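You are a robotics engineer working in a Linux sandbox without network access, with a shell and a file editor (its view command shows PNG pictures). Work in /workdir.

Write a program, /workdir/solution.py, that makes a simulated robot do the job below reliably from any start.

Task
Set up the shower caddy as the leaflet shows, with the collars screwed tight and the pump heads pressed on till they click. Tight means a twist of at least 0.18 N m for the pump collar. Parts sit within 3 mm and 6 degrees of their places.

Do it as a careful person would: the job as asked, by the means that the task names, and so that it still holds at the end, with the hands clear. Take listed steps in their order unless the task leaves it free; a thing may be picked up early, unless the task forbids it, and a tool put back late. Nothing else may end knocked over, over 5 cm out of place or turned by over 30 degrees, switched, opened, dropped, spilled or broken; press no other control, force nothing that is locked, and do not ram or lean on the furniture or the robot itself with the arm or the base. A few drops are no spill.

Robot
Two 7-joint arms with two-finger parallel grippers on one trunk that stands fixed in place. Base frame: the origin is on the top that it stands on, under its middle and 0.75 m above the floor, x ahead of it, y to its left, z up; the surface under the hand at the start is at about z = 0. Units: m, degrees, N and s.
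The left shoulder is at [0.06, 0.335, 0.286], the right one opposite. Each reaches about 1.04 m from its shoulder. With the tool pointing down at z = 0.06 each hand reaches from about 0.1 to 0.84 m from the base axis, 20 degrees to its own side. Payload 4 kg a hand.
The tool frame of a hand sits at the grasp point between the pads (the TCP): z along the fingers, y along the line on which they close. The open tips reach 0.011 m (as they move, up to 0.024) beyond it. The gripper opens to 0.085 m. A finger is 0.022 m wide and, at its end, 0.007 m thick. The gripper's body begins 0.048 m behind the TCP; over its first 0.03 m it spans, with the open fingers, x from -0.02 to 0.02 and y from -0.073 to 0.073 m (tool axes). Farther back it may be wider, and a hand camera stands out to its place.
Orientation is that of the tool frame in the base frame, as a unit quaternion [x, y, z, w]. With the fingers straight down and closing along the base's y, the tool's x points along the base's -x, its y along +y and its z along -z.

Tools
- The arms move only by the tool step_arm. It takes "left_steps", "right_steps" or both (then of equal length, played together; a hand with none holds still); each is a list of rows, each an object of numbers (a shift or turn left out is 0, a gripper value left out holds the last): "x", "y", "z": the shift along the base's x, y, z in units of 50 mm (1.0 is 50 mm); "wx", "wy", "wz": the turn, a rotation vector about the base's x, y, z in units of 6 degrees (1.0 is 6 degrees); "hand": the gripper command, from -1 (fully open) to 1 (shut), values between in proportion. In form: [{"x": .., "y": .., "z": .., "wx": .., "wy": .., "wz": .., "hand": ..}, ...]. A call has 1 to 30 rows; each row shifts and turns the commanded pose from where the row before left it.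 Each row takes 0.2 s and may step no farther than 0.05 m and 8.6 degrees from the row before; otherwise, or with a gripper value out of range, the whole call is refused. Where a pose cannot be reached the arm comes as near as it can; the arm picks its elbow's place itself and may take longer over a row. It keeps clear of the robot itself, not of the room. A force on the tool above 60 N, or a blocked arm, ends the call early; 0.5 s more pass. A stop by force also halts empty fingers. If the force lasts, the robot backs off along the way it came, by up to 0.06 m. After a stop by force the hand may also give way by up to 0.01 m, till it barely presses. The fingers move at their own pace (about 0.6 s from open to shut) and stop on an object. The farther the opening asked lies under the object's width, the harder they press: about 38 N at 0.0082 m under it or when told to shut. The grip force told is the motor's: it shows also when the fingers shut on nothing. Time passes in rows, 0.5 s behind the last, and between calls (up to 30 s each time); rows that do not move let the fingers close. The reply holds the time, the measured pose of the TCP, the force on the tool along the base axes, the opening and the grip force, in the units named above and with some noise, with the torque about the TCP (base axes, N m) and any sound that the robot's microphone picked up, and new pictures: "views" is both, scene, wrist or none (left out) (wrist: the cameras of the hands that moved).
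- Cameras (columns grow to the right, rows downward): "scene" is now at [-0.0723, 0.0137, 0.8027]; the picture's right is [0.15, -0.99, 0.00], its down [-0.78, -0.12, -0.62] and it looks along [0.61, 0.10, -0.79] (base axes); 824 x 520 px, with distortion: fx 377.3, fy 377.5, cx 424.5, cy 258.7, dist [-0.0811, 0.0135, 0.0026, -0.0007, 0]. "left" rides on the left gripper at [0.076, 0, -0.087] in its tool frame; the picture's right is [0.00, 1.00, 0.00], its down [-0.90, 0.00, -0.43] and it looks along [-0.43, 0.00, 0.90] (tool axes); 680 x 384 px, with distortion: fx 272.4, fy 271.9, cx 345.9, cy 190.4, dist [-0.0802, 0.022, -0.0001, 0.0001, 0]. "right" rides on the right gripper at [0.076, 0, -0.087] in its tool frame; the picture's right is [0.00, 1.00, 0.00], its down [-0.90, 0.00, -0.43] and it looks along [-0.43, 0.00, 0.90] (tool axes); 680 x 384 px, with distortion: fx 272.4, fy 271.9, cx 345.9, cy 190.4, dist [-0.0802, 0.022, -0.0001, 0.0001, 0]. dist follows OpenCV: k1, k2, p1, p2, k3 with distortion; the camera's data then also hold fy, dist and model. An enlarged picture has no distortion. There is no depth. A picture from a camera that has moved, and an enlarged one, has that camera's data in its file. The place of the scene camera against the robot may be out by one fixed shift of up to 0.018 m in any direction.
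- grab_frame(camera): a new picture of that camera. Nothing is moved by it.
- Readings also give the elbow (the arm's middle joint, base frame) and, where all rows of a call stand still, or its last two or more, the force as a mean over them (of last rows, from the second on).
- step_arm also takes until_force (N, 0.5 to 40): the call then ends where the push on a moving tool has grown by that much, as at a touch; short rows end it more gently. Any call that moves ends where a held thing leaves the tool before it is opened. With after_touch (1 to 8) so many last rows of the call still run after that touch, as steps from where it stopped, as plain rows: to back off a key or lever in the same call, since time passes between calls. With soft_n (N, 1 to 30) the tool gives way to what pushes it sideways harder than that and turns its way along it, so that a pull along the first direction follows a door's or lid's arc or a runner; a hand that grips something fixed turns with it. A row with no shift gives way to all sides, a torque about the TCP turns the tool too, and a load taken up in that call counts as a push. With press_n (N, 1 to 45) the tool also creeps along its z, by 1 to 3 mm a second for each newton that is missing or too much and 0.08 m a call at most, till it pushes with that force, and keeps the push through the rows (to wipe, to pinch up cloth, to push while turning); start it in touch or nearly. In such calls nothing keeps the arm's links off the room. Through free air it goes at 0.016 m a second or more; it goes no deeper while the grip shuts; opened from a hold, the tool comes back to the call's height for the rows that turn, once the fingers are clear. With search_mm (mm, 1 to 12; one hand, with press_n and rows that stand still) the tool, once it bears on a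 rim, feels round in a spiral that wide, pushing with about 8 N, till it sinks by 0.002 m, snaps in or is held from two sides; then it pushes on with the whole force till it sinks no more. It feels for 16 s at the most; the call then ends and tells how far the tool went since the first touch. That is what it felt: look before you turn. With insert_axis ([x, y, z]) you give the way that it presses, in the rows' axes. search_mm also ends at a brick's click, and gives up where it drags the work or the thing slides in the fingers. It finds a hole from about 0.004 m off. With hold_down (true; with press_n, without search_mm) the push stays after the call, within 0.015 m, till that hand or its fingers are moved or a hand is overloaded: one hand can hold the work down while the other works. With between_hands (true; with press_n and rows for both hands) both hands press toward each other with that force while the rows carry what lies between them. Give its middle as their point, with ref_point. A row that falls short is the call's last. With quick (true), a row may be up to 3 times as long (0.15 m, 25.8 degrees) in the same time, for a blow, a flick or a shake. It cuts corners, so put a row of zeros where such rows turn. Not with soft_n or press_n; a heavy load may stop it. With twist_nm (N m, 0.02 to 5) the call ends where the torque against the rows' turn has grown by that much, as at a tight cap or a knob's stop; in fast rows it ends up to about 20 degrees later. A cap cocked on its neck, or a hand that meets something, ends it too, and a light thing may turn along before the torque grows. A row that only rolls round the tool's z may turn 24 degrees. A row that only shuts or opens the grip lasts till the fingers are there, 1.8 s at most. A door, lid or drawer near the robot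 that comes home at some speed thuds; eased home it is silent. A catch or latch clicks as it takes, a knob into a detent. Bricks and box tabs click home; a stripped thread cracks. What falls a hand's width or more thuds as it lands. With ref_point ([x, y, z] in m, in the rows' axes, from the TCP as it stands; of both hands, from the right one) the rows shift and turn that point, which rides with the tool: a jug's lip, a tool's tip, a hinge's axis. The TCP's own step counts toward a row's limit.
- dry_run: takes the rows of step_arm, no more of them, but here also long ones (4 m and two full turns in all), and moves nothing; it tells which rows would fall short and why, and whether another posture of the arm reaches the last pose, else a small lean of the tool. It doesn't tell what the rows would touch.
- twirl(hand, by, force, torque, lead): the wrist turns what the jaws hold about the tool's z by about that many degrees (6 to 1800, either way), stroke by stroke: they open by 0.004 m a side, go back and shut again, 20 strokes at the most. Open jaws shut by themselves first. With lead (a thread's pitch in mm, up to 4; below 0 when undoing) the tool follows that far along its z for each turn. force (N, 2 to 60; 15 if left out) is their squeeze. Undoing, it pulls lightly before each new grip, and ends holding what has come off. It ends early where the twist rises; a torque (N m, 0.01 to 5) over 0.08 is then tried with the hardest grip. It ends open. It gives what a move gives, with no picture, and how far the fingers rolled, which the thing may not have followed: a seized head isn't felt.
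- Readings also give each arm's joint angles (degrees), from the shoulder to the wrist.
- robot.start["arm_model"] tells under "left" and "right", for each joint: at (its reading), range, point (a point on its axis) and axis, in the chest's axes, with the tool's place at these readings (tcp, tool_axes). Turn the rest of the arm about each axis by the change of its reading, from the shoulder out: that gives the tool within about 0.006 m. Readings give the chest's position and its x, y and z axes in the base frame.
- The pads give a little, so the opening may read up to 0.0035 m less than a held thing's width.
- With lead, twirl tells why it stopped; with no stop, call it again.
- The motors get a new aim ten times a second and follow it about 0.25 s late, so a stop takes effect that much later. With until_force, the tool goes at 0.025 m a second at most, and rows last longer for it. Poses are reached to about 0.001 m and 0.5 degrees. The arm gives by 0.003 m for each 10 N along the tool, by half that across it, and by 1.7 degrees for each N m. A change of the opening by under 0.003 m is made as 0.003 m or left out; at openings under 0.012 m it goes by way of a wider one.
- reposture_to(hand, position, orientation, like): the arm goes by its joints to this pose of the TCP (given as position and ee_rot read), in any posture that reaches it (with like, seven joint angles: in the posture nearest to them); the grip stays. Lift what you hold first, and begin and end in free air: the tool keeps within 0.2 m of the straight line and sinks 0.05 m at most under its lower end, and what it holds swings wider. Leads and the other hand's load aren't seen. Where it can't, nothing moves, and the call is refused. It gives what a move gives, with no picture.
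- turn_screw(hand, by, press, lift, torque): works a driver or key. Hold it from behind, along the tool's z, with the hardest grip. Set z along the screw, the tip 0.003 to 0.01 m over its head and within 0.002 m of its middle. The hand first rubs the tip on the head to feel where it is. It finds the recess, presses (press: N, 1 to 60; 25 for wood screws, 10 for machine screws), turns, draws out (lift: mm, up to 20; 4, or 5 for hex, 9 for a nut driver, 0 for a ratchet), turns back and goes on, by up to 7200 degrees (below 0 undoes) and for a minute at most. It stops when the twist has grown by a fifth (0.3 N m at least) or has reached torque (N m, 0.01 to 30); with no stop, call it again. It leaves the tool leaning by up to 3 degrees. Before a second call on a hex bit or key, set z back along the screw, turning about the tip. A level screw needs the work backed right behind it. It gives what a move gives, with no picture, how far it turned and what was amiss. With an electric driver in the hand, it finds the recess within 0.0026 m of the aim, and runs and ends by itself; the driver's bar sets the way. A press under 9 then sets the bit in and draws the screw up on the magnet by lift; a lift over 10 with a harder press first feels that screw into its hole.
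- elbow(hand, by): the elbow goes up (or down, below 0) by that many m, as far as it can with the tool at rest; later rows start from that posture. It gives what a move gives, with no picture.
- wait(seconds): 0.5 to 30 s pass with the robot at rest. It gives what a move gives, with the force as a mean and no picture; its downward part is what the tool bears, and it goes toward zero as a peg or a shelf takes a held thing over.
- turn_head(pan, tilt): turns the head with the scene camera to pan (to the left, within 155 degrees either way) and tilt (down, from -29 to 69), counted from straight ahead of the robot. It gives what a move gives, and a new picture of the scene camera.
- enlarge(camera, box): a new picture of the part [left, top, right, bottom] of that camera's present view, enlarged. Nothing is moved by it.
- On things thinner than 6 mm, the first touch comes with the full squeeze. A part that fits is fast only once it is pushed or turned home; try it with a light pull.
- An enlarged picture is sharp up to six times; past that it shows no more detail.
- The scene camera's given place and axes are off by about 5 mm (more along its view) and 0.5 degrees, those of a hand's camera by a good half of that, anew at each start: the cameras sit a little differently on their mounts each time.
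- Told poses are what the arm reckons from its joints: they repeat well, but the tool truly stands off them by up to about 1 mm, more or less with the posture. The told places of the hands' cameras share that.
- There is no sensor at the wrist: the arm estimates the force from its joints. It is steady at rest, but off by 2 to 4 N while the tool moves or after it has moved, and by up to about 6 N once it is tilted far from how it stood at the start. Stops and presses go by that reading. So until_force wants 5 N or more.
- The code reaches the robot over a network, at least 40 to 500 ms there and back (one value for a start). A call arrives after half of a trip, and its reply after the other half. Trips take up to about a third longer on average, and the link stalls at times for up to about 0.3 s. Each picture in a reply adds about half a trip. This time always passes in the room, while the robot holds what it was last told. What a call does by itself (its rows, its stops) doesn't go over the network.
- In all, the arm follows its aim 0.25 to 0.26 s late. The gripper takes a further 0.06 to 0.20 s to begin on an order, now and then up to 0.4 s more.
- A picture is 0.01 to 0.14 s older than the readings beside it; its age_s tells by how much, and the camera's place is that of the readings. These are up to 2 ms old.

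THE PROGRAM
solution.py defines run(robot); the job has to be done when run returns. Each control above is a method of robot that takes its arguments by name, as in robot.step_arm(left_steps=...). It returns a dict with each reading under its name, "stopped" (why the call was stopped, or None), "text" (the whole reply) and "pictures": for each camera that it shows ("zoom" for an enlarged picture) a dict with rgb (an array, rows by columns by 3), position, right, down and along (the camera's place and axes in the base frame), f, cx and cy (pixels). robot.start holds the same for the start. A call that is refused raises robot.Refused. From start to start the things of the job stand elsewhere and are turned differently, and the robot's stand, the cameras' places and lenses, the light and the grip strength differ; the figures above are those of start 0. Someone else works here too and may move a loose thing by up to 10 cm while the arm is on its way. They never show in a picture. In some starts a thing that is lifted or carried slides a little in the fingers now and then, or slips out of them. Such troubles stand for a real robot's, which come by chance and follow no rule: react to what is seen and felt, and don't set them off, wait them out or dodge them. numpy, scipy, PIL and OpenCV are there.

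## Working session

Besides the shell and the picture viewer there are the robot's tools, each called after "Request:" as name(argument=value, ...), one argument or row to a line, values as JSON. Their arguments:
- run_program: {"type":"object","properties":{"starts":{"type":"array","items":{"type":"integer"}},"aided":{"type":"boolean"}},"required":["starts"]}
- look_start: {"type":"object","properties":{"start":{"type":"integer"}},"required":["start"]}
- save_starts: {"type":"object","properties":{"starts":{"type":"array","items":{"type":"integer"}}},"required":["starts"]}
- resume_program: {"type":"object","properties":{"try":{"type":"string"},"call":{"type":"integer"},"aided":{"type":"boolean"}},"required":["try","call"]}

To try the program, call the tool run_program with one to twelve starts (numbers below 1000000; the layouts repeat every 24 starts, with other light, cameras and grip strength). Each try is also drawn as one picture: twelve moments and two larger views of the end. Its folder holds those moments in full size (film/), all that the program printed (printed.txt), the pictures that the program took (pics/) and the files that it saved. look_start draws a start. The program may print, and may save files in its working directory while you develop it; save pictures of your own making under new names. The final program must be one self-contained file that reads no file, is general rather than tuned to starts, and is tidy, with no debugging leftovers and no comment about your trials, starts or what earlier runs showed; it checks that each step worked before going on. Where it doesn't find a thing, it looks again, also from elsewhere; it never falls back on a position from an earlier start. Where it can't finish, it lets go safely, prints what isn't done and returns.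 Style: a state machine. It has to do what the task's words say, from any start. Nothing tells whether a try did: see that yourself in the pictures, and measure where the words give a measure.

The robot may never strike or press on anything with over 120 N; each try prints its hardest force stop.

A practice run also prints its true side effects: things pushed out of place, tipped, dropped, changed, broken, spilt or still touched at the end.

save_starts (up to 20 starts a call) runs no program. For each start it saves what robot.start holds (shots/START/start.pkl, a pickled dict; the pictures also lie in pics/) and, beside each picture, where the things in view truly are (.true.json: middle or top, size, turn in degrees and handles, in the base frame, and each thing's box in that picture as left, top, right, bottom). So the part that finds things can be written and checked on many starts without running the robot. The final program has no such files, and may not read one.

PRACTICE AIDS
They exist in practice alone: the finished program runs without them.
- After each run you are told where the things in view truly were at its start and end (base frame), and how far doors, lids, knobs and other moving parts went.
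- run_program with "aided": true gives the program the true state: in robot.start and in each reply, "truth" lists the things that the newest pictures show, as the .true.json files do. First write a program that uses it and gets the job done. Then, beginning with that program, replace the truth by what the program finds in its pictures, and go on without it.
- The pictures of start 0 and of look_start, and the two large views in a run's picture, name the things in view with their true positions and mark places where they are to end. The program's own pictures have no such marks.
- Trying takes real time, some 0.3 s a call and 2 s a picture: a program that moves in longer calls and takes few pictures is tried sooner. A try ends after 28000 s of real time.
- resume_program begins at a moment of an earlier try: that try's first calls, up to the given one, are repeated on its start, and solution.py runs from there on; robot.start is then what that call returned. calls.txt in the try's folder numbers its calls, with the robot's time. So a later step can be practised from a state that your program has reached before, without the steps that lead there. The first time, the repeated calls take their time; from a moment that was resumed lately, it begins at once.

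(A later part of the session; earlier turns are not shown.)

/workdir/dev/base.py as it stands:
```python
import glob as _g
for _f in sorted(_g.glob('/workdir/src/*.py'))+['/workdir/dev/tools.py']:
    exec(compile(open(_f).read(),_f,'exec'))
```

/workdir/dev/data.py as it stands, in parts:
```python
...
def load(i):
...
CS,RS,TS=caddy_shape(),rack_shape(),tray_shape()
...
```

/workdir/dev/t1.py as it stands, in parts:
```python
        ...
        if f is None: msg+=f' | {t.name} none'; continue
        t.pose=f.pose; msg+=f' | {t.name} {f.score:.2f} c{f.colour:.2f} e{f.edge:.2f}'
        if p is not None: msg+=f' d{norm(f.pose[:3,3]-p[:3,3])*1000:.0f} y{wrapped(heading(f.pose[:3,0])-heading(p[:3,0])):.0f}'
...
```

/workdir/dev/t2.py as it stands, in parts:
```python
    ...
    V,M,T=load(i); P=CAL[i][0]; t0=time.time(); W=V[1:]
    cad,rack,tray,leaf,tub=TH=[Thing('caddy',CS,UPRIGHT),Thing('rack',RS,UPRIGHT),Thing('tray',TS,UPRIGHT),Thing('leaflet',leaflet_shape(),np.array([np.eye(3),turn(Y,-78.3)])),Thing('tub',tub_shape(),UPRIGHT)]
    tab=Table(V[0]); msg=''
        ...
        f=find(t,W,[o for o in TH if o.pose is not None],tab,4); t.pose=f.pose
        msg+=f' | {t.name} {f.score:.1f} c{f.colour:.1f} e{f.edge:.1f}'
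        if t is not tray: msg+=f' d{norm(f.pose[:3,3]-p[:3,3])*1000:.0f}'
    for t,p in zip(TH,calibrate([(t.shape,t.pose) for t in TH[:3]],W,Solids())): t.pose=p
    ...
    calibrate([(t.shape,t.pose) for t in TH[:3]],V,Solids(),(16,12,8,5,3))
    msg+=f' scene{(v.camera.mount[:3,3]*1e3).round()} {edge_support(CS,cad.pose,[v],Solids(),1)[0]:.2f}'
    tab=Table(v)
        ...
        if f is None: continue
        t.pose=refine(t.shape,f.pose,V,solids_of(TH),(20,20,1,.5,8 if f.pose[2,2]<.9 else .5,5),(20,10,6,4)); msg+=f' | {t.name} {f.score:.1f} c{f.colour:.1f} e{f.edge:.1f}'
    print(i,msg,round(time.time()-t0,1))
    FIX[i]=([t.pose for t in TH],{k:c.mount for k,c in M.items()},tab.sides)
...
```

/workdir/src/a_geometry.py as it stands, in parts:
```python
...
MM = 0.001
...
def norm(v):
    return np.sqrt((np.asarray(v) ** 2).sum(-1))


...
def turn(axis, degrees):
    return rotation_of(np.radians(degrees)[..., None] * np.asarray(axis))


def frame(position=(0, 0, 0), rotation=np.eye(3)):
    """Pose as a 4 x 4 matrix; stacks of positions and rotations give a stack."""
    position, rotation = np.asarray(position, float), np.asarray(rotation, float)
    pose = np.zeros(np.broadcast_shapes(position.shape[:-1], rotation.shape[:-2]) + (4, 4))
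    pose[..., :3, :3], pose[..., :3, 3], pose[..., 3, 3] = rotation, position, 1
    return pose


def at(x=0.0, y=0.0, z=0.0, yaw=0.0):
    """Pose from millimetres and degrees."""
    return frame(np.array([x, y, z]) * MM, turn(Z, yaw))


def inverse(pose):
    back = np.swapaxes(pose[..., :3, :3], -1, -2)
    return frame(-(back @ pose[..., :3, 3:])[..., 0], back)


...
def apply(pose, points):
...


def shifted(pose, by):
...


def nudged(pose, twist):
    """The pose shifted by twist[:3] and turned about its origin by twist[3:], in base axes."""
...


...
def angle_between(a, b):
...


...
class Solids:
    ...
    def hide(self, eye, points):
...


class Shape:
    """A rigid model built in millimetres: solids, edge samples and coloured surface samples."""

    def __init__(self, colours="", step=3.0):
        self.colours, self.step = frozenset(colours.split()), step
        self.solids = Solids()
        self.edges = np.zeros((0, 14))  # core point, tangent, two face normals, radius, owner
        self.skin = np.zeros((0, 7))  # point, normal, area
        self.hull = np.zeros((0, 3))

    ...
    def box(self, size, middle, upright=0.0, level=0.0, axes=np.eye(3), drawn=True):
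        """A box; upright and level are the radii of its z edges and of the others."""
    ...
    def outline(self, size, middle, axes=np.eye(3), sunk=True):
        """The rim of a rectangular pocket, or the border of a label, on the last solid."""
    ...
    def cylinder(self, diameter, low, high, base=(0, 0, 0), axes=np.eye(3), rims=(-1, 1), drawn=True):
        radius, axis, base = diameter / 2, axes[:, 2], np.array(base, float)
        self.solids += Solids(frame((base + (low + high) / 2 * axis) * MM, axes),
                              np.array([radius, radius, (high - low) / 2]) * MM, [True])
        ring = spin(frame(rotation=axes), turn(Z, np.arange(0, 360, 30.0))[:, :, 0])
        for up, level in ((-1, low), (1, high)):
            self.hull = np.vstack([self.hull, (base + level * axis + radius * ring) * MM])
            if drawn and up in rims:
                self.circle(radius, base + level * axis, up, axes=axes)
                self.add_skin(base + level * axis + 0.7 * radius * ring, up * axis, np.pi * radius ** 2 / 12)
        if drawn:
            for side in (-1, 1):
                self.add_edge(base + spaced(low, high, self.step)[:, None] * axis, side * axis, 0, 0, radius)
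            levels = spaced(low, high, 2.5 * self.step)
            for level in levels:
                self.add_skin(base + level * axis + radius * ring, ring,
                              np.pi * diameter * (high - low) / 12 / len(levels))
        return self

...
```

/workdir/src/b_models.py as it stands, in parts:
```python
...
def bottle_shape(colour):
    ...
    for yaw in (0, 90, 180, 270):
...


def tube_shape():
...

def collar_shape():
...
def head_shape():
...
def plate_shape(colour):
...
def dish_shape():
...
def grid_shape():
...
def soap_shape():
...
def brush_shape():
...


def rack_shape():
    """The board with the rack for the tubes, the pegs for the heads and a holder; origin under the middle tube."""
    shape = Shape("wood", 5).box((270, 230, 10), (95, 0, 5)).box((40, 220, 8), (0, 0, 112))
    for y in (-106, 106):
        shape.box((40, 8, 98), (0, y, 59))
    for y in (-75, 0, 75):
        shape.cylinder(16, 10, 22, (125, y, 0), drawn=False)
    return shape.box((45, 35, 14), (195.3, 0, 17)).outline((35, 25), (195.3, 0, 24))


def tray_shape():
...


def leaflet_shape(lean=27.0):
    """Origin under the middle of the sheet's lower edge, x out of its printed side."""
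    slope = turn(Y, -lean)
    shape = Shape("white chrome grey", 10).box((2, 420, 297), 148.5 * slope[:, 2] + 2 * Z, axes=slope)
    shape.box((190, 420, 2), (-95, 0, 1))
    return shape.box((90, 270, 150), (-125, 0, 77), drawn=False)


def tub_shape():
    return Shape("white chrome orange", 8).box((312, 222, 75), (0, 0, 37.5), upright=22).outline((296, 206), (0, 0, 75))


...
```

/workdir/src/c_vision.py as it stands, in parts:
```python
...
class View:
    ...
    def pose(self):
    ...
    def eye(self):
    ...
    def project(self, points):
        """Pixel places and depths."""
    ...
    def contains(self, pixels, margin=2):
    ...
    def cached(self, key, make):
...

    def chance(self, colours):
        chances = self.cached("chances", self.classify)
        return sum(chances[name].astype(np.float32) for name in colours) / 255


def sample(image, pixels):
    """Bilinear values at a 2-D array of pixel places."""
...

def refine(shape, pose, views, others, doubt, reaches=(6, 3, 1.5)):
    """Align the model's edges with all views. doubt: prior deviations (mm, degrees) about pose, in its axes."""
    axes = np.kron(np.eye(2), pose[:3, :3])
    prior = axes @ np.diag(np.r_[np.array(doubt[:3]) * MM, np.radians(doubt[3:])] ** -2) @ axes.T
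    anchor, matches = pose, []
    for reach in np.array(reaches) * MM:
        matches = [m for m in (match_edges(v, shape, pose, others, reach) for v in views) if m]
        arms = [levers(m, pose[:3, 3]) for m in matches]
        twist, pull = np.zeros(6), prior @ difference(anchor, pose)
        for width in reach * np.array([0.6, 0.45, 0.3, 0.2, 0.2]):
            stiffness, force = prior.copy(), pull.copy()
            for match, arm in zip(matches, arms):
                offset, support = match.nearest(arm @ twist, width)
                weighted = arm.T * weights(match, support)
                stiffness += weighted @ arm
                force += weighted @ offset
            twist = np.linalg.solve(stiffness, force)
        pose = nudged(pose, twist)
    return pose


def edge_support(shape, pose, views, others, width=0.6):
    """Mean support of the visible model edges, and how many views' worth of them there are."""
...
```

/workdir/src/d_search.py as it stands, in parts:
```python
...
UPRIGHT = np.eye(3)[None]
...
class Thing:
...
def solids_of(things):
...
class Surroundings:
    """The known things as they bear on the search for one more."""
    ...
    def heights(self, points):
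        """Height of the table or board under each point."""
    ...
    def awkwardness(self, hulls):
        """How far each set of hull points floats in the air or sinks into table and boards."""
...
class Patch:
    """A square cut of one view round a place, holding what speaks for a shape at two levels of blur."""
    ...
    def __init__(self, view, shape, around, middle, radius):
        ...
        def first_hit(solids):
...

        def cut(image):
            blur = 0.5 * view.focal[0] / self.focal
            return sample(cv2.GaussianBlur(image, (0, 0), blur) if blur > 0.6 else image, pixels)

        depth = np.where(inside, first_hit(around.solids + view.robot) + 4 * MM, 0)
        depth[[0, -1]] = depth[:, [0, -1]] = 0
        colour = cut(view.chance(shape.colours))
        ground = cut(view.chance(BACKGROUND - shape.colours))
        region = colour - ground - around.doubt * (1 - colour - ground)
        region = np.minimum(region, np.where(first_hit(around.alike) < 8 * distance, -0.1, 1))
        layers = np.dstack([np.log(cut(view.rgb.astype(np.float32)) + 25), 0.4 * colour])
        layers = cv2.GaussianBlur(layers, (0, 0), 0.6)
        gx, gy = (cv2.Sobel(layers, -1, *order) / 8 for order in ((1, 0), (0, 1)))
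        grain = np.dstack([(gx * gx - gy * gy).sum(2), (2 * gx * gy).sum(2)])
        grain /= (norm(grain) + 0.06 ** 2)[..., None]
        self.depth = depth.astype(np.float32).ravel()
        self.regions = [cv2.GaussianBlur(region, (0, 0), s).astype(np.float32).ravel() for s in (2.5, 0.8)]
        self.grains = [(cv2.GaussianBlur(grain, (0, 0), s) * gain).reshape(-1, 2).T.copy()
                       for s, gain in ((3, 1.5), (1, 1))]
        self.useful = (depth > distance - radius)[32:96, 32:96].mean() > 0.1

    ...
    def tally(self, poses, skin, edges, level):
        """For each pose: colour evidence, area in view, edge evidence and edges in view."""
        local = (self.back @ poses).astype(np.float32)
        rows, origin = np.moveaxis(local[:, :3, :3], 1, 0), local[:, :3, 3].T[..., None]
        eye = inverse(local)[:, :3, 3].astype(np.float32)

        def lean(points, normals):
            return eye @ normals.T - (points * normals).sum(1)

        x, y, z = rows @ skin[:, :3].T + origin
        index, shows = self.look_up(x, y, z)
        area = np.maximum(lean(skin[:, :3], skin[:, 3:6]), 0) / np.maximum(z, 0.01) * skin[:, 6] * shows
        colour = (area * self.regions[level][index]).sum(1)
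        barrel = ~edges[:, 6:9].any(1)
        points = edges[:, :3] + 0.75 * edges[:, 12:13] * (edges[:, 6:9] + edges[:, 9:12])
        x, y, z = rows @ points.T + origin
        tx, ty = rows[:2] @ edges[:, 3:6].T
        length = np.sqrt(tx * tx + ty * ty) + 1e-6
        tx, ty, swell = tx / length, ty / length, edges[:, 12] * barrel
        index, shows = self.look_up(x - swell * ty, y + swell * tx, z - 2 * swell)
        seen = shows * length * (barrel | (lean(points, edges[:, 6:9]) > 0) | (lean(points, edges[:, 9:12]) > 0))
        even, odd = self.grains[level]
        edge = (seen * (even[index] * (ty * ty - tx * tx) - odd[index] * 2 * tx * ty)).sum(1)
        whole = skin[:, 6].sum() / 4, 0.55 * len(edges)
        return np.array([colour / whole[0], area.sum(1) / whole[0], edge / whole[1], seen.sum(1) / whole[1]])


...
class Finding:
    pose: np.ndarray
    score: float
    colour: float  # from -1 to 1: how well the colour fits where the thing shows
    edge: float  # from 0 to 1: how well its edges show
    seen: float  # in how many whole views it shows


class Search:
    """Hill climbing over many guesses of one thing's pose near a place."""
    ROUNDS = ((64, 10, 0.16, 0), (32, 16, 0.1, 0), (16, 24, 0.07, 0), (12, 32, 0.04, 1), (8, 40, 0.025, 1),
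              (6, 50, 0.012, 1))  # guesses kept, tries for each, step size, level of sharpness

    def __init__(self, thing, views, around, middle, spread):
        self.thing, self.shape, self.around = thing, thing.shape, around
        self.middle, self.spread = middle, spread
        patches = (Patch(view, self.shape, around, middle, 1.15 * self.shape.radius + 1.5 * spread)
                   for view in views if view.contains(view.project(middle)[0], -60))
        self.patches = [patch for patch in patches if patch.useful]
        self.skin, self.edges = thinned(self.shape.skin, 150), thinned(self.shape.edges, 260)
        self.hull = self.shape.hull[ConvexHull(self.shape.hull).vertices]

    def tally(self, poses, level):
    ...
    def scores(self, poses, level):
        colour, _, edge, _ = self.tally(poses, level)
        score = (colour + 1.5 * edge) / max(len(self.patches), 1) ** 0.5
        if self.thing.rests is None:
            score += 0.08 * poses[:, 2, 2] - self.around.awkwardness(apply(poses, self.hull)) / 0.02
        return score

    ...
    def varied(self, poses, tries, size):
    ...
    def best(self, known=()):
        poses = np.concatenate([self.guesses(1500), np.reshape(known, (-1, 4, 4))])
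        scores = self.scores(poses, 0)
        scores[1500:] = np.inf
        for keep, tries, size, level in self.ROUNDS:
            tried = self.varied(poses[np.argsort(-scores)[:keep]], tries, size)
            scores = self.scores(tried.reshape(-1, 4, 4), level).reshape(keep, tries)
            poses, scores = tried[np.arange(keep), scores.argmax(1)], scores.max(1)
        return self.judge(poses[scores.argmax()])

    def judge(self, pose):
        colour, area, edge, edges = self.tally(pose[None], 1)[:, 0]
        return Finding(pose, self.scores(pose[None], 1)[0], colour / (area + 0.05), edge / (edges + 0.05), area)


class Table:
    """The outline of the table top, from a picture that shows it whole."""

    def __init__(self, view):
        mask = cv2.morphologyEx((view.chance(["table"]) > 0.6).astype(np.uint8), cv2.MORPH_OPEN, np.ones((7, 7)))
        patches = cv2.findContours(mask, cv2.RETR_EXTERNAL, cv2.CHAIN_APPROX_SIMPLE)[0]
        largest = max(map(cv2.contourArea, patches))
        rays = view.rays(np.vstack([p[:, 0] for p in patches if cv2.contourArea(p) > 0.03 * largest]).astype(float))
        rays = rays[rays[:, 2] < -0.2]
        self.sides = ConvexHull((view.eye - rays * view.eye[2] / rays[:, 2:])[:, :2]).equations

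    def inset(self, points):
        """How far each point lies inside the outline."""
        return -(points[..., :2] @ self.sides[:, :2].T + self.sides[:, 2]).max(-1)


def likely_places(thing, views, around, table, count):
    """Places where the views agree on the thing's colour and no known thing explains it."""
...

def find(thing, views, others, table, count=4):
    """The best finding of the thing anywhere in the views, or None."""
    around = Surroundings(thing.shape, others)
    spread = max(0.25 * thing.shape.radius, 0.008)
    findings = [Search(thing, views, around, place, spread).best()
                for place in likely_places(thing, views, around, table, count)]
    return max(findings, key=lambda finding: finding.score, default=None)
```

View /workdir/scratch/o.png

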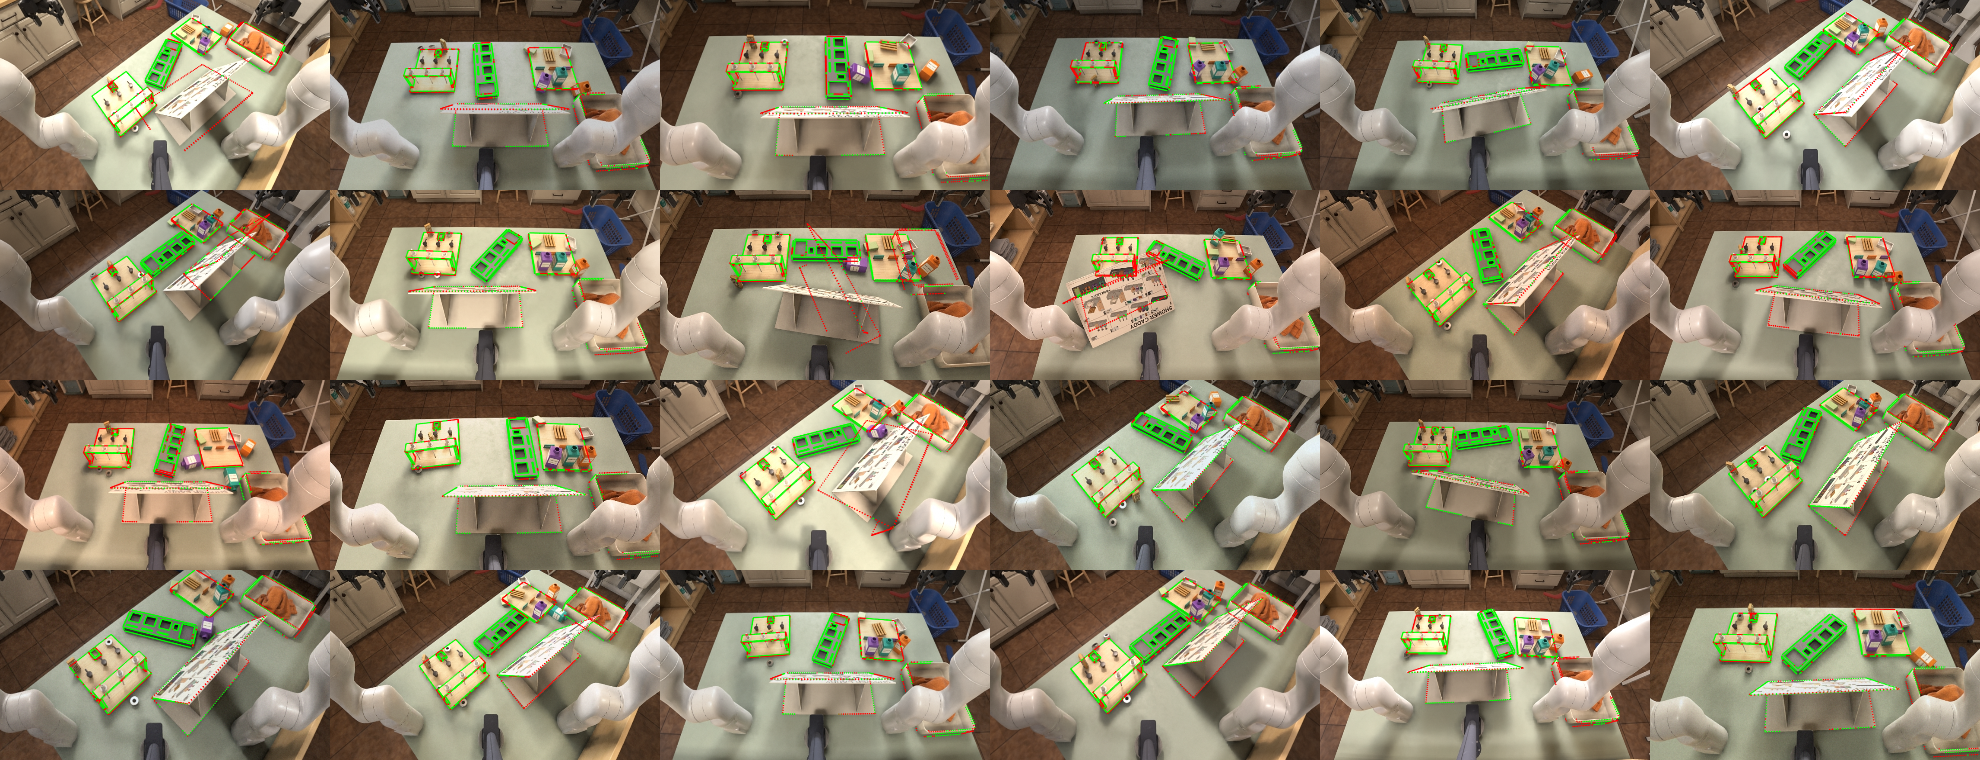

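```bash
cd /workdir; python3 - <<'E'
s=open('src/b_models.py').read()
s=s.replace('''def tray_shape():
    """The board with the slots for the name plates."""
    return Shape("wood", 5).box((270, 230, 12), (0, 0, 6), upright=6)
''','''def tray_shape(stocked=False):
    """The board with the slots for the name plates, with or without them; origin under the middle slot."""
    shape = Shape("wood", 5).box((270, 230, 12), (19.5, 0, 6), upright=6)
    skin, shape.step = shape.skin, 2.5
    for y in (-75, 0, 75) if stocked else ():
        shape.box((3.7, 50, 26), (0, y, 25))
    shape.skin = skin
    return shape
''')
s=s.replace('Shape("white chrome grey", 10)','Shape("white chrome grey", 10, trust=0.3)').replace('Shape("white chrome orange", 8)','Shape("white chrome orange", 8, trust=0.6)')
open('src/b_models.py','w').write(s)
s=open('src/a_geometry.py').read()
s=s.replace('''colours="", step=3.0):
        self.colours, self.step = frozenset(colours.split()), step
''','''colours="", step=3.0, trust=1.0):
        self.colours, self.step = frozenset(colours.split()), step
        self.trust = trust  # weight of the colour against the edges
''')
open('src/a_geometry.py','w').write(s)
s=open('src/d_search.py').read()
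s=s.replace('''        area = np.maximum(lean(skin[:, :3], skin[:, 3:6]), 0) / np.maximum(z, 0.01) * skin[:, 6] * shows
        colour = (area * self.regions[level][index]).sum(1)
''','''        area = np.maximum(lean(skin[:, :3], skin[:, 3:6]), 0) / np.sqrt(x * x + y * y + z * z) * skin[:, 6]
        area *= shows / np.maximum(area.sum(1, keepdims=True), skin[:, 6].sum() / 4)
        colour = (area * self.regions[level][index]).sum(1)
''')
s=s.replace('''        whole = skin[:, 6].sum() / 4, 0.55 * len(edges)
        return np.array([colour / whole[0], area.sum(1) / whole[0], edge / whole[1], seen.sum(1) / whole[1]])''','''        whole = 0.55 * len(edges)
        return np.array([colour, area.sum(1), edge / whole, seen.sum(1) / whole])''')
s=s.replace("(colour + 1.5 * edge)","(self.shape.trust * colour + 1.5 * edge)")
open('src/d_search.py','w').write(s)
s=open('dev/t2.py').read()
s=s.replace("Thing('tray',TS,","Thing('tray',tray_shape(True),").replace("if t is not tray: msg+=f' d{norm(f.pose[:3,3]-p[:3,3])*1000:.0f}'","msg+=f' d{norm(f.pose[:3,3]-p[:3,3])*1000:.0f}'")
s=s.replace("""        msg+=f' | {t.name} {f.score:.1f} c{f.colour:.1f} e{f.edge:.1f}'
        msg+=f' d""","""        msg+=f' d""").replace("scene{(v.camera.mount[:3,3]*1e3).round()} ","")
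s=s.replace("tab,6)","tab,8)").replace("e{f.edge:.1f}'\n    print","e{f.edge:.1f} {edge_support(t.shape,t.pose,V,solids_of(o for o in TH if o is not t),2)[0]:.2f}'\n    print")
s=s.replace("V,solids_of(TH),","V,solids_of(o for o in TH if o is not t),")
open('dev/t2.py','w').write(s)
E
rm scratch/o.png; python3 dev/t2.py $(seq 0 23)
```

```text
0 [11, 645, 608] d0 d2 d38 0.68 | leaflet 0.9 c0.4 e0.5 0.70 | tub 1.0 c-0.1 e0.6 0.45 11.0
1 [17, 19, 22] d3 d3 d1 0.71 | leaflet 0.9 c0.1 e0.5 0.73 | tub 0.6 c0.2 e0.5 0.51 11.4
2 [4, 6, 0] d2 d2 d4 0.61 | leaflet 1.0 c0.4 e0.6 0.81 | tub 0.5 c-0.5 e0.2 0.21 12.3
3 [27, 29, 22] d1 d1 d4 0.71 | leaflet 1.1 c0.5 e0.6 0.74 | tub 0.5 c0.5 e0.5 0.48 12.5
4 [13, 18, 10] d1 d2 d1 0.76 | leaflet 1.1 c0.6 e0.6 0.80 | tub 0.7 c0.1 e0.5 0.51 10.7
5 [15, 14, 15] d1 d0 d1 0.73 | leaflet 0.8 c0.3 e0.5 0.68 | tub 0.8 c0.4 e0.5 0.48 10.4
6 [26, 20, 27] d0 d3 d4 0.75 | leaflet 1.1 c0.4 e0.5 0.80 | tub 0.9 c0.1 e0.6 0.50 11.6
7 [21, 27, 19] d1 d2 d1 0.82 | leaflet 1.2 c0.5 e0.6 0.77 | tub 0.6 c0.1 e0.5 0.52 11.4
8 [7, 7, 7] d0 d1 d4 0.77 | leaflet 1.0 c0.4 e0.6 0.77 | tub 0.6 c0.0 e0.4 0.39 12.1
9 [17, 676, 685] d1 d1 d5 0.73 | leaflet 0.8 c0.5 e0.3 0.22 | tub 0.5 c0.2 e0.5 0.54 11.4
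10 [10, 8, 11] d1 d2 d5 0.70 | leaflet 1.2 c0.5 e0.5 0.76 | tub 0.9 c0.2 e0.6 0.54 10.6
11 [8, 12, 4] d2 d1 d3 0.76 | leaflet 1.1 c0.6 e0.6 0.72 | tub 0.6 c0.1 e0.5 0.52 10.8
12 [9, 7, 10] d1 d2 d2 0.58 | leaflet 1.3 c0.7 e0.6 0.72 | tub 0.6 c-0.3 e0.5 0.55 11.4
13 [17, 651, 628] d1 d2 d0 0.76 | leaflet 0.8 c0.2 e0.5 0.77 | tub 0.4 c0.1 e0.5 0.49 12.4
14 [5, 0, 11] d1 d2 d4 0.79 | leaflet 0.8 c0.4 e0.4 0.74 | tub 0.8 c0.3 e0.5 0.51 10.5
15 [4, 8, 3] d0 d3 d3 0.77 | leaflet 1.0 c0.5 e0.5 0.80 | tub 1.0 c0.3 e0.6 0.54 11.6
16 [2, 5, 5] d1 d3 d1 0.79 | leaflet 0.9 c0.6 e0.6 0.76 | tub 0.5 c0.2 e0.4 0.49 10.6
17 [20, 19, 24] d1 d3 d1 0.78 | leaflet 0.8 c0.2 e0.5 0.82 | tub 1.1 c0.3 e0.6 0.51 12.2
18 [22, 18, 21] d1 d1 d1 0.80 | leaflet 0.8 c0.4 e0.4 0.77 | tub 1.1 c0.1 e0.6 0.52 15.1
19 [11, 8, 18] d2 d1 d4 0.72 | leaflet 1.1 c0.5 e0.5 0.70 | tub 0.8 c0.3 e0.5 0.50 14.7
20 [8, 6, 8] d1 d2 d2 0.67 | leaflet 1.2 c0.5 e0.6 0.75 | tub 0.6 c0.3 e0.5 0.51 15.1
21 [5, 2, 11] d1 d2 d2 0.70 | leaflet 1.1 c0.4 e0.5 0.79 | tub 0.8 c0.0 e0.5 0.52 14.2
22 [29, 33, 26] d0 d1 d1 0.79 | leaflet 0.8 c0.2 e0.6 0.80 | tub 0.6 c0.1 e0.5 0.51 15.4
23 [17, 18, 27] d1 d1 d5 0.81 | leaflet 1.0 c0.4 e0.6 0.80 | tub 0.4 c-0.5 e0.2 0.26 14.8
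```

```bash
cd /workdir; python3 - <<'E'
s=open('src/d_search.py').read()
a=s.index('def find(')
s=s[:a]+'''def polish(search, views, pose):
    """Fit the edges at full resolution and judge the outcome."""
    thing, shape, solids = search.thing, search.shape, search.around.solids
    size = max(shape.radius / 0.06, 1)
    level = thing.rests is not None and pose[2, 2] > 0.99
    doubt = (4 * size, 4 * size, 0.5, 0.1, 0.1, 6) if level else (4 * size, 4 * size, 3 * size, 6, 6, 8)
    finding = search.judge(refine(shape, pose, views, solids, doubt, size * np.array([4, 2.5, 1.5, 1.2])))
    finding.support, _ = edge_support(shape, finding.pose, views, solids, 0.6 * size)
    return finding


def find(thing, views, others, table, count=4):
    """The best finding of the thing anywhere in the views, or None."""
    around = Surroundings(thing.shape, others)
    spread = max(0.25 * thing.shape.radius, 0.008)
    searches = (Search(thing, views, around, place, spread)
                for place in likely_places(thing, views, around, table, count))
    rough = sorted(((search.best(), search) for search in searches), key=lambda pair: -pair[0].score)
    findings = [polish(search, views, finding.pose) for finding, search in rough[:3]
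                if finding.score >= rough[0][0].score * 0.6]
    return max(findings, key=lambda finding: finding.merit, default=None)
'''
s=s.replace('''in how many whole views it shows
''','''in how many whole views it shows
    support: float = 0.0  # from 0 to 1: how well the edges fit at full resolution

    @property
    def merit(self):
        return self.score * self.support
''')
open('src/d_search.py','w').write(s)
s=open('dev/t2.py').read()
s=s.replace("-78.3","-101.7").replace("t.pose=refine(t.shape,f.pose,V,solids_of(o for o in TH if o is not t),(20,20,1,.5,8 if f.pose[2,2]<.9 else .5,5),(20,10,6,4));","t.pose=f.pose;")
s=s.replace("print(i,msg,","if i in(0,2,9,23): print(i,msg,")
open('dev/t2.py','w').write(s)
E
python3 dev/t2.py $(seq 0 23) > scratch/t2.txt; cat scratch/t2.txt
cat >> dev/data.py <<'E'
def loadfix(i):
    V,M,T=load(i); P,mounts,sides=pickle.load(open('/workdir/scratch/fix.pkl','rb'))[i]
    for k in M: M[k].mount[:]=mounts[k]
    TH=[Thing('caddy',CS,UPRIGHT),Thing('rack',RS,UPRIGHT),Thing('tray',TS,UPRIGHT),Thing('leaflet',leaflet_shape(),UPRIGHT),Thing('tub',tub_shape(),UPRIGHT)]
    for t,p in zip(TH,P): t.pose=p
    tab=Table.__new__(Table); tab.sides=sides
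    return V,M,T,TH,tab
E
cat > dev/t3.py <<'E'
exec(open('/workdir/dev/data.py').read())
ims=[]; ALL={}
for i in map(int,sys.argv[2:]):
    V,M,T,TH,tab=loadfix(i); t0=time.time(); rack,tray=TH[1].pose,TH[2].pose; W=[v for v in V if v.tag!='full']
    TH+=[Thing('tube',tube_shape(),None,rack@at(0,y,116)) for y in(-75,0,75)]+[Thing('head',head_shape(),None,rack@at(125,y,22)) for y in(-75,0,75)]
    TH+=[Thing('plate',plate_shape(c),None,tray@at(0,y,4,90)) for c,y in(('teal',75),('orange',0),('purple',-75))]
    new=[Thing('bottle',bottle_shape(c)) for c in('teal','purple','orange')]+[Thing('soap',soap_shape()),Thing('dish',dish_shape()),Thing('grid',grid_shape()),Thing('brush',brush_shape())]+[Thing('collar',collar_shape()) for _ in range(3)]
    msg=''
    for t in new:
        f=find(t,W,[o for o in TH if o.pose is not None],tab,6 if t.name=='collar' else 3)
        if f is None: msg+=f' |{t.name} NONE'; continue
        t.pose=f.pose; TH.append(t)
        c=[(norm(np.array(x['centre'])-t.middle)*1000,x['tilt']) for x in T if t.name in x['name'] and not(t.name=='soap' and 'grid' in x['name'])]
        d,tl=min(c); mt=angle_between(t.pose[:3,2],Z)
        bad=(d>3.5 or abs(tl-mt)>3) and not(t.name=='collar' and d>25)
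        if bad or f.support<0.45 or t.name=='collar': msg+=f' |{t.name[:4]} '+(f'd{d:.0f} t{mt:.0f}/{tl} ' if bad else f't{mt:.0f} ')+f's{f.score:.1f} c{f.colour:.1f} p{f.support:.2f}'
    print(i,msg,round(time.time()-t0),flush=True); ALL[i]=[(t.name,t.pose) for t in TH]
    pickle.dump(ALL[i],open(f'/workdir/scratch/all{i}.pkl','wb'))
E
(python3 dev/t3.py x $(seq 0 11) > scratch/a.txt 2>&1 &  python3 dev/t3.py x $(seq 12 23) > scratch/b.txt 2>&1; wait); cat scratch/a.txt scratch/b.txt
```

```text
0 [10, 649, 608] d6 d3 d37 0.63 | leaflet 0.9 c0.4 e0.5 0.68 | tub 0.7 c0.0 e0.5 0.48 17.7
2 [2, 8, 2] d3 d3 d6 0.55 | leaflet 1.0 c0.3 e0.6 0.75 | tub 0.4 c0.0 e0.6 0.53 17.6
9 [16, 676, 647] d4 d3 d4 0.70 | leaflet 0.7 c0.6 e0.5 0.73 | tub 0.5 c0.4 e0.4 0.45 17.5
23 [17, 18, 17] d2 d2 d3 0.80 | leaflet 1.2 c0.3 e0.6 0.75 | tub 0.4 c0.2 e0.4 0.51 17.1
Still running in the background as job /tmp/bash_jobs.1000/d25fec3d4ed2 (pid 2778).
```

```bash
cd /workdir; cat scratch/a.txt scratch/b.txt
```

```text
0  |soap d4 t4/0 s5.3 c0.6 p0.54 |brus d627 t91/0 s1.3 c-0.2 p0.37 |coll d4 t2/0 s3.2 c0.6 p0.56 |coll d4 t1/0 s2.4 c0.6 p0.62 |coll t3 s1.8 c0.5 p0.58 36
1  |soap d1 t5/0 s3.1 c0.5 p0.47 |coll t1 s3.2 c0.8 p0.49 |coll d1 t29/25 s2.5 c0.7 p0.45 |coll t33 s2.2 c0.6 p0.46 38
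2  |bott d17 t90/90 s1.8 c0.4 p0.46 |coll d1 t4/0 s2.7 c0.6 p0.55 |coll t2 s2.8 c0.9 p0.47 |coll t29 s1.7 c0.8 p0.51 37
3  |brus d681 t90/0 s1.3 c-0.1 p0.37 |coll t4 s3.4 c0.7 p0.49 |coll d2 t3/0 s2.9 c0.7 p0.47 |coll t2 s2.9 c0.8 p0.46 32
4  |soap d2 t3/0 s4.2 c0.8 p0.48 |coll t1 s4.5 c0.9 p0.53 |coll t1 s3.0 c0.8 p0.57 |coll t1 s2.3 c0.6 p0.54 30
5  |soap d4 t2/0 s4.8 c0.7 p0.50 |brus d2 t3/0 s1.0 c0.2 p0.43 |coll t1 s3.6 c0.8 p0.57 |coll t1 s2.8 c0.6 p0.51 |coll t73 s1.4 c0.7 p0.19 28
6  |brus d1 t179/0 s1.1 c0.4 p0.47 |coll t1 s4.7 c0.9 p0.61 |coll t1 s2.7 c0.8 p0.54 |coll t11 s1.6 c0.8 p0.10 30
7  |coll d2 t4/0 s3.6 c0.8 p0.60 |coll t17 s2.5 c0.9 p0.44 |coll t32 s2.2 c0.5 p0.54 32
8  |coll d2 t5/0 s4.2 c0.8 p0.49 |coll t2 s2.1 c0.6 p0.52 |coll t29 s1.4 c0.7 p0.47 33
9  |soap d2 t5/0 s5.2 c0.8 p0.55 |brus d706 t90/90 s0.9 c-0.2 p0.55 |coll d2 t5/0 s3.6 c0.9 p0.56 |coll t1 s3.1 c0.8 p0.54 |coll t53 s0.7 c0.2 p0.40 31
10  |brus d733 t90/0 s1.4 c-0.2 p0.46 |coll d1 t3/0 s4.7 c0.9 p0.56 |coll t4 s2.6 c0.8 p0.60 |coll t5 s2.8 c0.9 p0.56 30
11  |soap d1 t5/0 s4.5 c0.8 p0.53 |coll t4 s3.0 c0.7 p0.66 |coll t3 s3.1 c0.8 p0.61 |coll t16 s1.8 c0.8 p0.37 31
12  |soap d1 t5/0 s3.9 c0.7 p0.51 |brus t3 s1.6 c0.2 p0.41 |coll t2 s3.7 c0.9 p0.57 |coll t6 s2.4 c0.6 p0.43 |coll t18 s2.4 c0.9 p0.41 42
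13  |soap d2 t162/17 s2.8 c0.2 p0.69 |coll t4 s1.9 c0.9 p0.64 |coll t3 s1.8 c0.7 p0.66 |coll t18 s2.2 c0.8 p0.47 40
14  |soap d2 t4/0 s4.5 c0.8 p0.52 |coll t2 s4.0 c0.7 p0.48 |coll t4 s2.3 c0.9 p0.44 |coll t25 s1.4 c0.7 p0.12 30
15  |brus d2 t3/0 s1.1 c0.2 p0.51 |coll d1 t4/0 s3.1 c0.7 p0.52 |coll t23 s2.6 c0.8 p0.53 |coll t100 s1.3 c0.5 p0.31 28
16  |coll d1 t4/0 s4.3 c0.9 p0.51 |coll t3 s2.5 c0.9 p0.47 |coll t1 s2.4 c0.9 p0.56 29
17  |soap d3 t3/0 s4.3 c0.8 p0.56 |coll t3 s5.2 c0.9 p0.63 |coll t0 s3.2 c0.8 p0.49 |coll t1 s2.9 c0.8 p0.52 29
18  |soap d2 t4/0 s4.4 c0.7 p0.46 |coll t3 s4.4 c0.9 p0.60 |coll t1 s3.0 c0.8 p0.50 |coll t4 s2.4 c0.9 p0.57 32
19  |bott d17 t90/90 s1.7 c0.5 p0.39 |coll d1 t4/0 s3.5 c0.9 p0.63 |coll t2 s3.1 c0.9 p0.54 |coll t3 s2.8 c0.8 p0.57 31
20  |brus d615 t89/0 s1.1 c-0.1 p0.36 |coll t3 s2.4 c0.8 p0.58 |coll t1 s2.6 c0.9 p0.68 |coll t3 s2.6 c0.7 p0.54 33
21  |coll t21 s3.4 c0.7 p0.43 |coll t24 s2.2 c0.7 p0.44 |coll t37 s2.1 c0.6 p0.44 31
22  |soap d0 t3/0 s3.9 c0.6 p0.48 |coll d4 t6/0 s3.1 c0.8 p0.44 |coll t19 s2.4 c0.9 p0.40 |coll t5 s1.9 c0.7 p0.56 31
23  |soap d1 t5/0 s4.3 c0.7 p0.47 |brus d632 t95/0 s1.4 c-0.2 p0.34 |coll t2 s3.6 c0.9 p0.58 |coll d1 t4/0 s2.9 c0.8 p0.53 |coll t3 s2.3 c0.8 p0.52 34
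```

```bash
cd /workdir; cat > scratch/s11.py <<'E'
exec(open('/workdir/dev/data.py').read())
ims=[]
for i in (0,3,9,10,20,23):
    V,M,T,TH,tab=loadfix(i); b=[t for t in T if 'brush' in t['name']][0]; c=np.array(b['centre'])
    W=[v for v in V if v.tag=='board' and v.cam=='left']
    fp=[p for n,p in pickle.load(open(f'/workdir/scratch/all{i}.pkl','rb')) if n=='brush'][0]
    row=[]
    for v,c in [(v,c) for v in W]+[([v for v in V if v.tag=='board' and v.cam=='right'][0],apply(fp,np.array([0,0,.044])))]:
        p,d=v.project(c); h=0.06*v.focal[0]/d
        A=np.array([[h/80,0,p[0]-h],[0,h/80,p[1]-h]])
        w=lambda im:cv2.warpAffine(im,A,(160,160),flags=cv2.WARP_INVERSE_MAP|cv2.INTER_CUBIC)
        row+=[w(v.rgb[...,::-1]),w((np.dstack([v.chance(['wood']),v.chance(['bristle']),v.chance(['timber'])])*255).astype(np.uint8))]
    ims.append(np.hstack(row))
cv2.imwrite('/workdir/scratch/o.png',np.vstack(ims))
E
python3 scratch/s11.py
```

```text
(no output)
```

View /workdir/scratch/o.png

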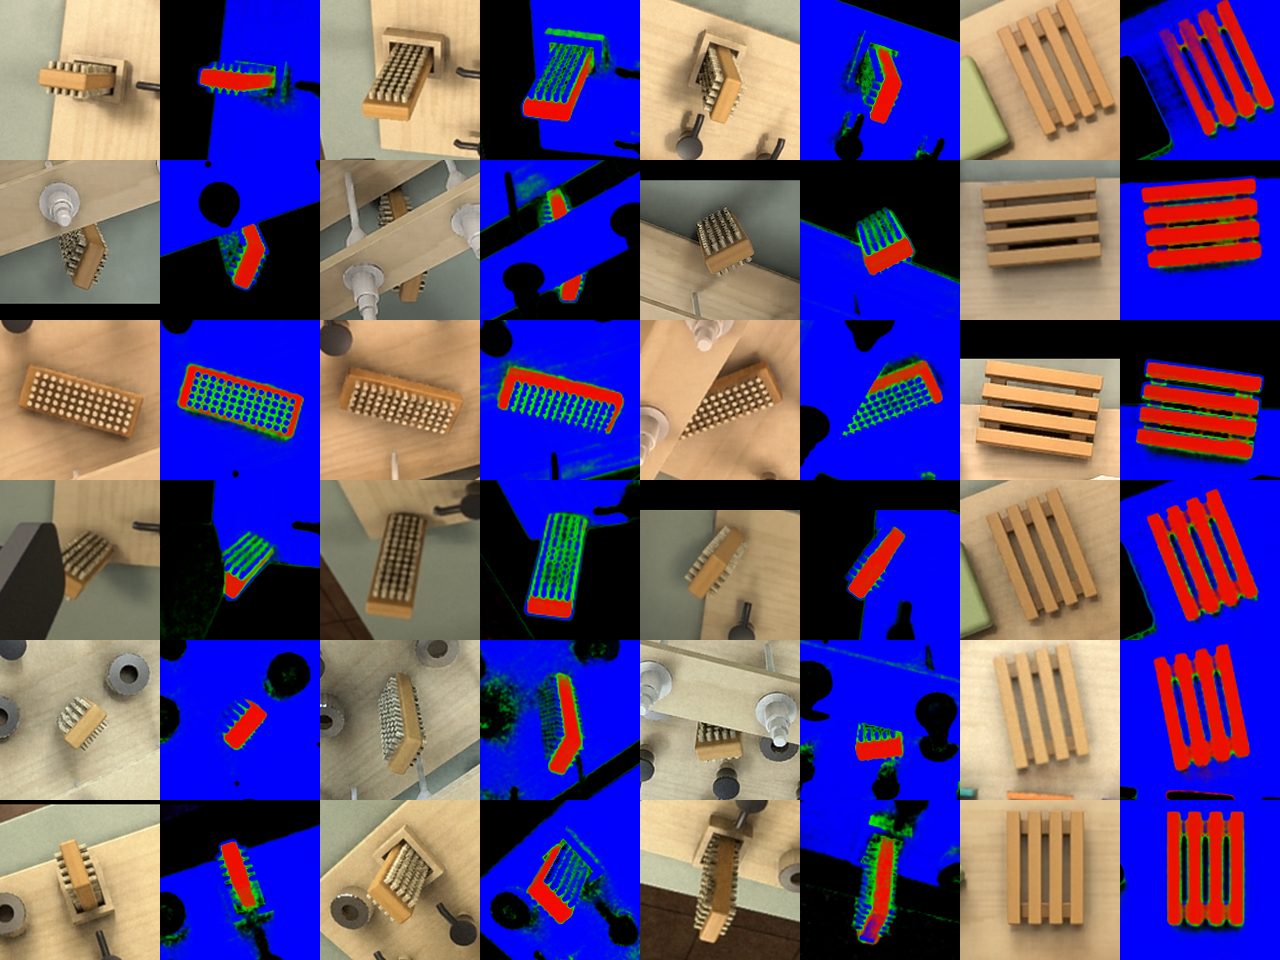

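```bash
cd /workdir; python3 - <<'E'
s=open('src/b_models.py').read()
s=s.replace('''    return Shape("timber bristle").box((11, 32, 88), (0, 0, 44), 1.5, 1.5).box((21, 26, 73.5), (0, 0, 39.25))
''','''    shape = Shape("timber", 2).box((11, 32, 88), (0, 0, 44), 1.5, 1.5)
    shape.skin = shape.skin[(shape.skin[:, 3] == 0) | (shape.skin[:, 2] > 77 * MM)]
    return shape.box((21, 26, 73.5), (0, 0, 39.25), drawn=False)
''')
s=s.replace('''    return shape.box((45, 35, 14), (195.3, 0, 17)).outline((35, 25), (195.3, 0, 24))
''','''    for side in (-1, 1):
        shape.box((45, 5, 14), (195.3, 15 * side, 17)).box((5, 25, 14), (195.3 + 20 * side, 0, 17), drawn=False)
    return shape
''')
open('src/b_models.py','w').write(s)
s=open('src/c_vision.py').read()
s=s.replace('''    def chance(self, colours):
        chances = self.cached("chances", self.classify)
        return sum(chances[name].astype(np.float32) for name in colours) / 255
''','''    def chance(self, colours):
        chances = self.cached("chances", self.classify)
        return sum(chances[name] for name in colours) * np.float32(1 / 255)
''')
open('src/c_vision.py','w').write(s)
s=open('src/d_search.py').read()
s=s.replace('''        region = np.minimum(region, np.where(first_hit(around.alike) < 8 * distance, -0.1, 1))
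''','''        explained = first_hit(around.alike) < 8 * distance
        region = np.minimum(region, np.where(explained, -0.1, 1))
''')
s=s.replace('''        grain /= (norm(grain) + 0.06 ** 2)[..., None]
''','''        grain *= (np.where(explained, 0.3, 1) / (norm(grain) + 0.06 ** 2)).astype(np.float32)[..., None]
''')
s=s.replace('''        def cut(image):
            blur = 0.5 * view.focal[0] / self.focal
            return sample(cv2.GaussianBlur(image, (0, 0), blur) if blur > 0.6 else image, pixels)
''','''        def cut(image):
            width = 2 * int(view.focal[0] / self.focal / 2 + 0.3) + 1
            return sample(cv2.blur(image, (width, width)) if width > 1 else image, pixels).astype(np.float32)
''').replace("cut(view.rgb.astype(np.float32))","cut(view.rgb)")
s=s.replace('''        for keep, tries, size, level in self.ROUNDS:
            tried = self.varied(poses[np.argsort(-scores)[:keep]], tries, size)
            scores = self.scores(tried.reshape(-1, 4, 4), level).reshape(keep, tries)
            poses, scores = tried[np.arange(keep), scores.argmax(1)], scores.max(1)
''','''        body = frame(self.shape.solids.poses[0, :3, 3])
        flips = body @ frame(rotation=turn(np.eye(3), np.full(3, 180))) @ inverse(body)
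        for keep, tries, size, level in self.ROUNDS:
            poses = poses[np.argsort(-scores)[:keep]]
            if keep == 10:
                poses = np.concatenate([poses, poses[0] @ flips[0 if self.thing.rests is None else 2:]])
            tried = self.varied(poses, tries, size)
            scores = self.scores(tried.reshape(-1, 4, 4), level).reshape(-1, tries)
            poses, scores = tried[np.arange(len(tried)), scores.argmax(1)], scores.max(1)
''').replace("(12, 32, 0.04, 1)","(10, 32, 0.04, 1)").replace("(64, 10, 0.16, 0), (32, 16, 0.1, 0), (16, 24, 0.07, 0)","(50, 10, 0.16, 0), (24, 16, 0.1, 0), (14, 24, 0.07, 0)").replace("(8, 40, 0.025, 1)","(6, 40, 0.025, 1)").replace("(6, 50, 0.012, 1)","(3, 50, 0.012, 1)")
s=s.replace('''        self.patches = [patch for patch in patches if patch.useful]
''','''        self.patches = [patch for patch in patches if patch.share > 0.1]
''').replace("self.useful = (depth > distance - radius)[32:96, 32:96].mean() > 0.1","self.share = (depth > distance - radius)[32:96, 32:96].mean()")
s=s.replace('''        patches = (Patch(view, self.shape, around, middle, 1.15 * self.shape.radius + 1.5 * spread)
                   for view in views if view.contains(view.project(middle)[0], -60))
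''','''        self.views = best_views(views, around, middle, self.shape.radius)
        patches = (Patch(view, self.shape, around, middle, 1.15 * self.shape.radius + 1.5 * spread)
                   for view in self.views)
''')
s=s.replace('''class Search:''','''def best_views(views, around, middle, radius, count=4):
    """The few views that show a place largest and least hidden, from different sides."""
    probes = middle + 0.5 * radius * np.vstack([np.eye(3), -np.eye(3)[:2]])
    worth = np.zeros(len(views))
    for i, view in enumerate(views):
        shown = view.contains(view.project(probes)[0])
        if shown.any():
            shown &= ~(around.solids + view.robot).hide(view.eye, probes)
            worth[i] = shown.mean() ** 2 * min(view.focal[0] * radius / norm(view.eye - middle), 50)
    sights, chosen = np.array([view.eye for view in views]) - middle, []
    while len(chosen) < count and worth.max() > 0:
        chosen.append(worth.argmax())
        worth *= np.minimum(0.1 + angle_between(sights, sights[chosen[-1]]) / 30, 1)
        worth[chosen] = 0
    return [views[i] for i in chosen]


class Search:''')
a,b=s.index('def polish('),s.index('def find(')
s=s[:a].rstrip()+'''

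    def laid_flat(self, pose):
        """The pose set down on its nearest face, if it is close to that."""
        up = np.round(pose[2, :3])
        if angle_between(up, pose[2, :3]) > 9:
            return None
        body = frame(self.shape.middle)
        flat = nudged(pose @ body, np.r_[0, 0, 0, np.cross(pose[:3, :3] @ up, Z)]) @ inverse(body)
        hull = apply(flat, self.hull)
        drop = hull[:, 2].min() - self.around.heights(hull.mean(0)[None])[0]
        flat = shifted(flat, -drop * Z)
        return flat if abs(drop) < 5 * MM and self.around.awkwardness(apply(flat, self.hull)[None]) == 0 else None

    def fitted(self, pose, level):
        """Fit the edges at full resolution and judge the outcome; level keeps height and tilt."""
        size, solids = max(self.shape.radius / 0.06, 1), self.around.solids
        doubt = (4 * size, 4 * size, 0.2, 0.05, 0.05, 6) if level else (4 * size, 4 * size, 3 * size, 6, 6, 8)
        reaches = size * np.array([4, 2.5, 1.5, 1.2])
        finding = self.judge(refine(self.shape, pose, self.views, solids, doubt, reaches, axes=np.eye(3)))
        finding.support, _ = edge_support(self.shape, finding.pose, self.views, solids, 0.6 * size)
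        return finding

    def polished(self, pose):
        finding = self.fitted(pose, self.thing.rests is not None and pose[2, 2] > 0.99)
        flat = self.laid_flat(finding.pose) if self.thing.rests is None else None
        flat = flat is not None and self.fitted(flat, True)
        return flat if flat and flat.support > 0.8 * finding.support else finding


'''+s[b:]
s=s.replace("polish(search, views, finding.pose)","search.polished(finding.pose)")
s=s.replace('''    def judge(self, pose):
        colour, area, edge, edges = self.tally(pose[None], 1)[:, 0]
        return Finding(pose, self.scores(pose[None], 1)[0], colour / (area + 0.05), edge / (edges + 0.05), area)


def likely''','XXX')
open('src/d_search.py','w').write(s)
s=open('src/c_vision.py').read()
s=s.replace('''reaches=(6, 3, 1.5)):
    """Align the model's edges with all views. doubt: prior deviations (mm, degrees) about pose, in its axes."""
    axes = np.kron(np.eye(2), pose[:3, :3])''','''reaches=(6, 3, 1.5), axes=None):
    """Align the model's edges with all views. doubt: deviations (mm, degrees) in the given axes or the pose's."""
    axes = np.kron(np.eye(2), pose[:3, :3] if axes is None else axes)''')
open('src/c_vision.py','w').write(s)
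# move Table/likely_places after Search
s=open('src/d_search.py').read()
a,b,c=s.index('class Table:'),s.index('    def laid_flat'),s.index('def find(')
s=s[:a].rstrip()+'\n\n'+s[b:c]+s[a:b].rstrip()+'\n\n\n'+s[c:]
open('src/d_search.py','w').write(s)
E
grep -n "^class\|^def\|XXX" src/d_search.py | tr '\n' ' '; export OMP_NUM_THREADS=1 OPENBLAS_NUM_THREADS=1; python3 -m cProfile -s tottime dev/t3.py x 0 2>&1 | head -24 | cut -c1-150
```

```text
12:class Thing: 27:def solids_of(things): 31:def thinned(rows, count): 35:class Surroundings: 58:class Patch: 137:class Finding: 150:def best_views(views, around, middle, radius, count=4): 167:class Search: 272:class Table: 288:def likely_places(thing, views, around, table, count): 320:def find(thing, views, others, table, count=4): 0  |soap d5 t2/0 s4.2 c0.7 p0.57 |coll d4 t1/0 s2.6 c0.5 p0.62 |coll d4 t0/0 s2.4 c0.6 p0.62 |coll t3 s1.9 c0.5 p0.57 16
         1552990 function calls (1534878 primitive calls) in 16.718 seconds

   Ordered by: internal time

   ncalls  tottime  percall  cumtime  percall filename:lineno(function)
    62319    8.485    0.000    8.485    0.000 {method 'reduce' of 'numpy.ufunc' objects}
     2155    3.214    0.001   10.878    0.005 a_geometry.py:130(entries)
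     1483    1.136    0.001    1.974    0.001 d_search.py:108(tally)
     9478    0.447    0.000    0.458    0.000 a_geometry.py:51(spin)
     2966    0.345    0.000    0.518    0.000 d_search.py:101(look_up)
       13    0.237    0.018    0.278    0.021 c_vision.py:108(classify)
     2542    0.211    0.000    0.226    0.000 c_vision.py:71(project)
      590    0.114    0.000    1.229    0.002 c_vision.py:152(match_edges)
     4449    0.098    0.000    0.118    0.000 d_search.py:114(lean)
     2118    0.093    0.000    0.592    0.000 a_geometry.py:117(distances)
       10    0.091    0.009    9.201    0.920 d_search.py:288(likely_places)
     8898    0.090    0.000    0.173    0.000 d_search.py:104(<genexpr>)
      729    0.088    0.000    0.088    0.000 {GaussianBlur}
     1580    0.072    0.000    0.072    0.000 {remap}
    28228    0.069    0.000    0.069    0.000 {method 'astype' of 'numpy.ndarray' objects}
     5440    0.063    0.000    0.147    0.000 a_geometry.py:55(apply)
      208    0.060    0.000    0.060    0.000 {blur}
    12777    0.059    0.000    0.353    0.000 a_geometry.py:16(norm)
```

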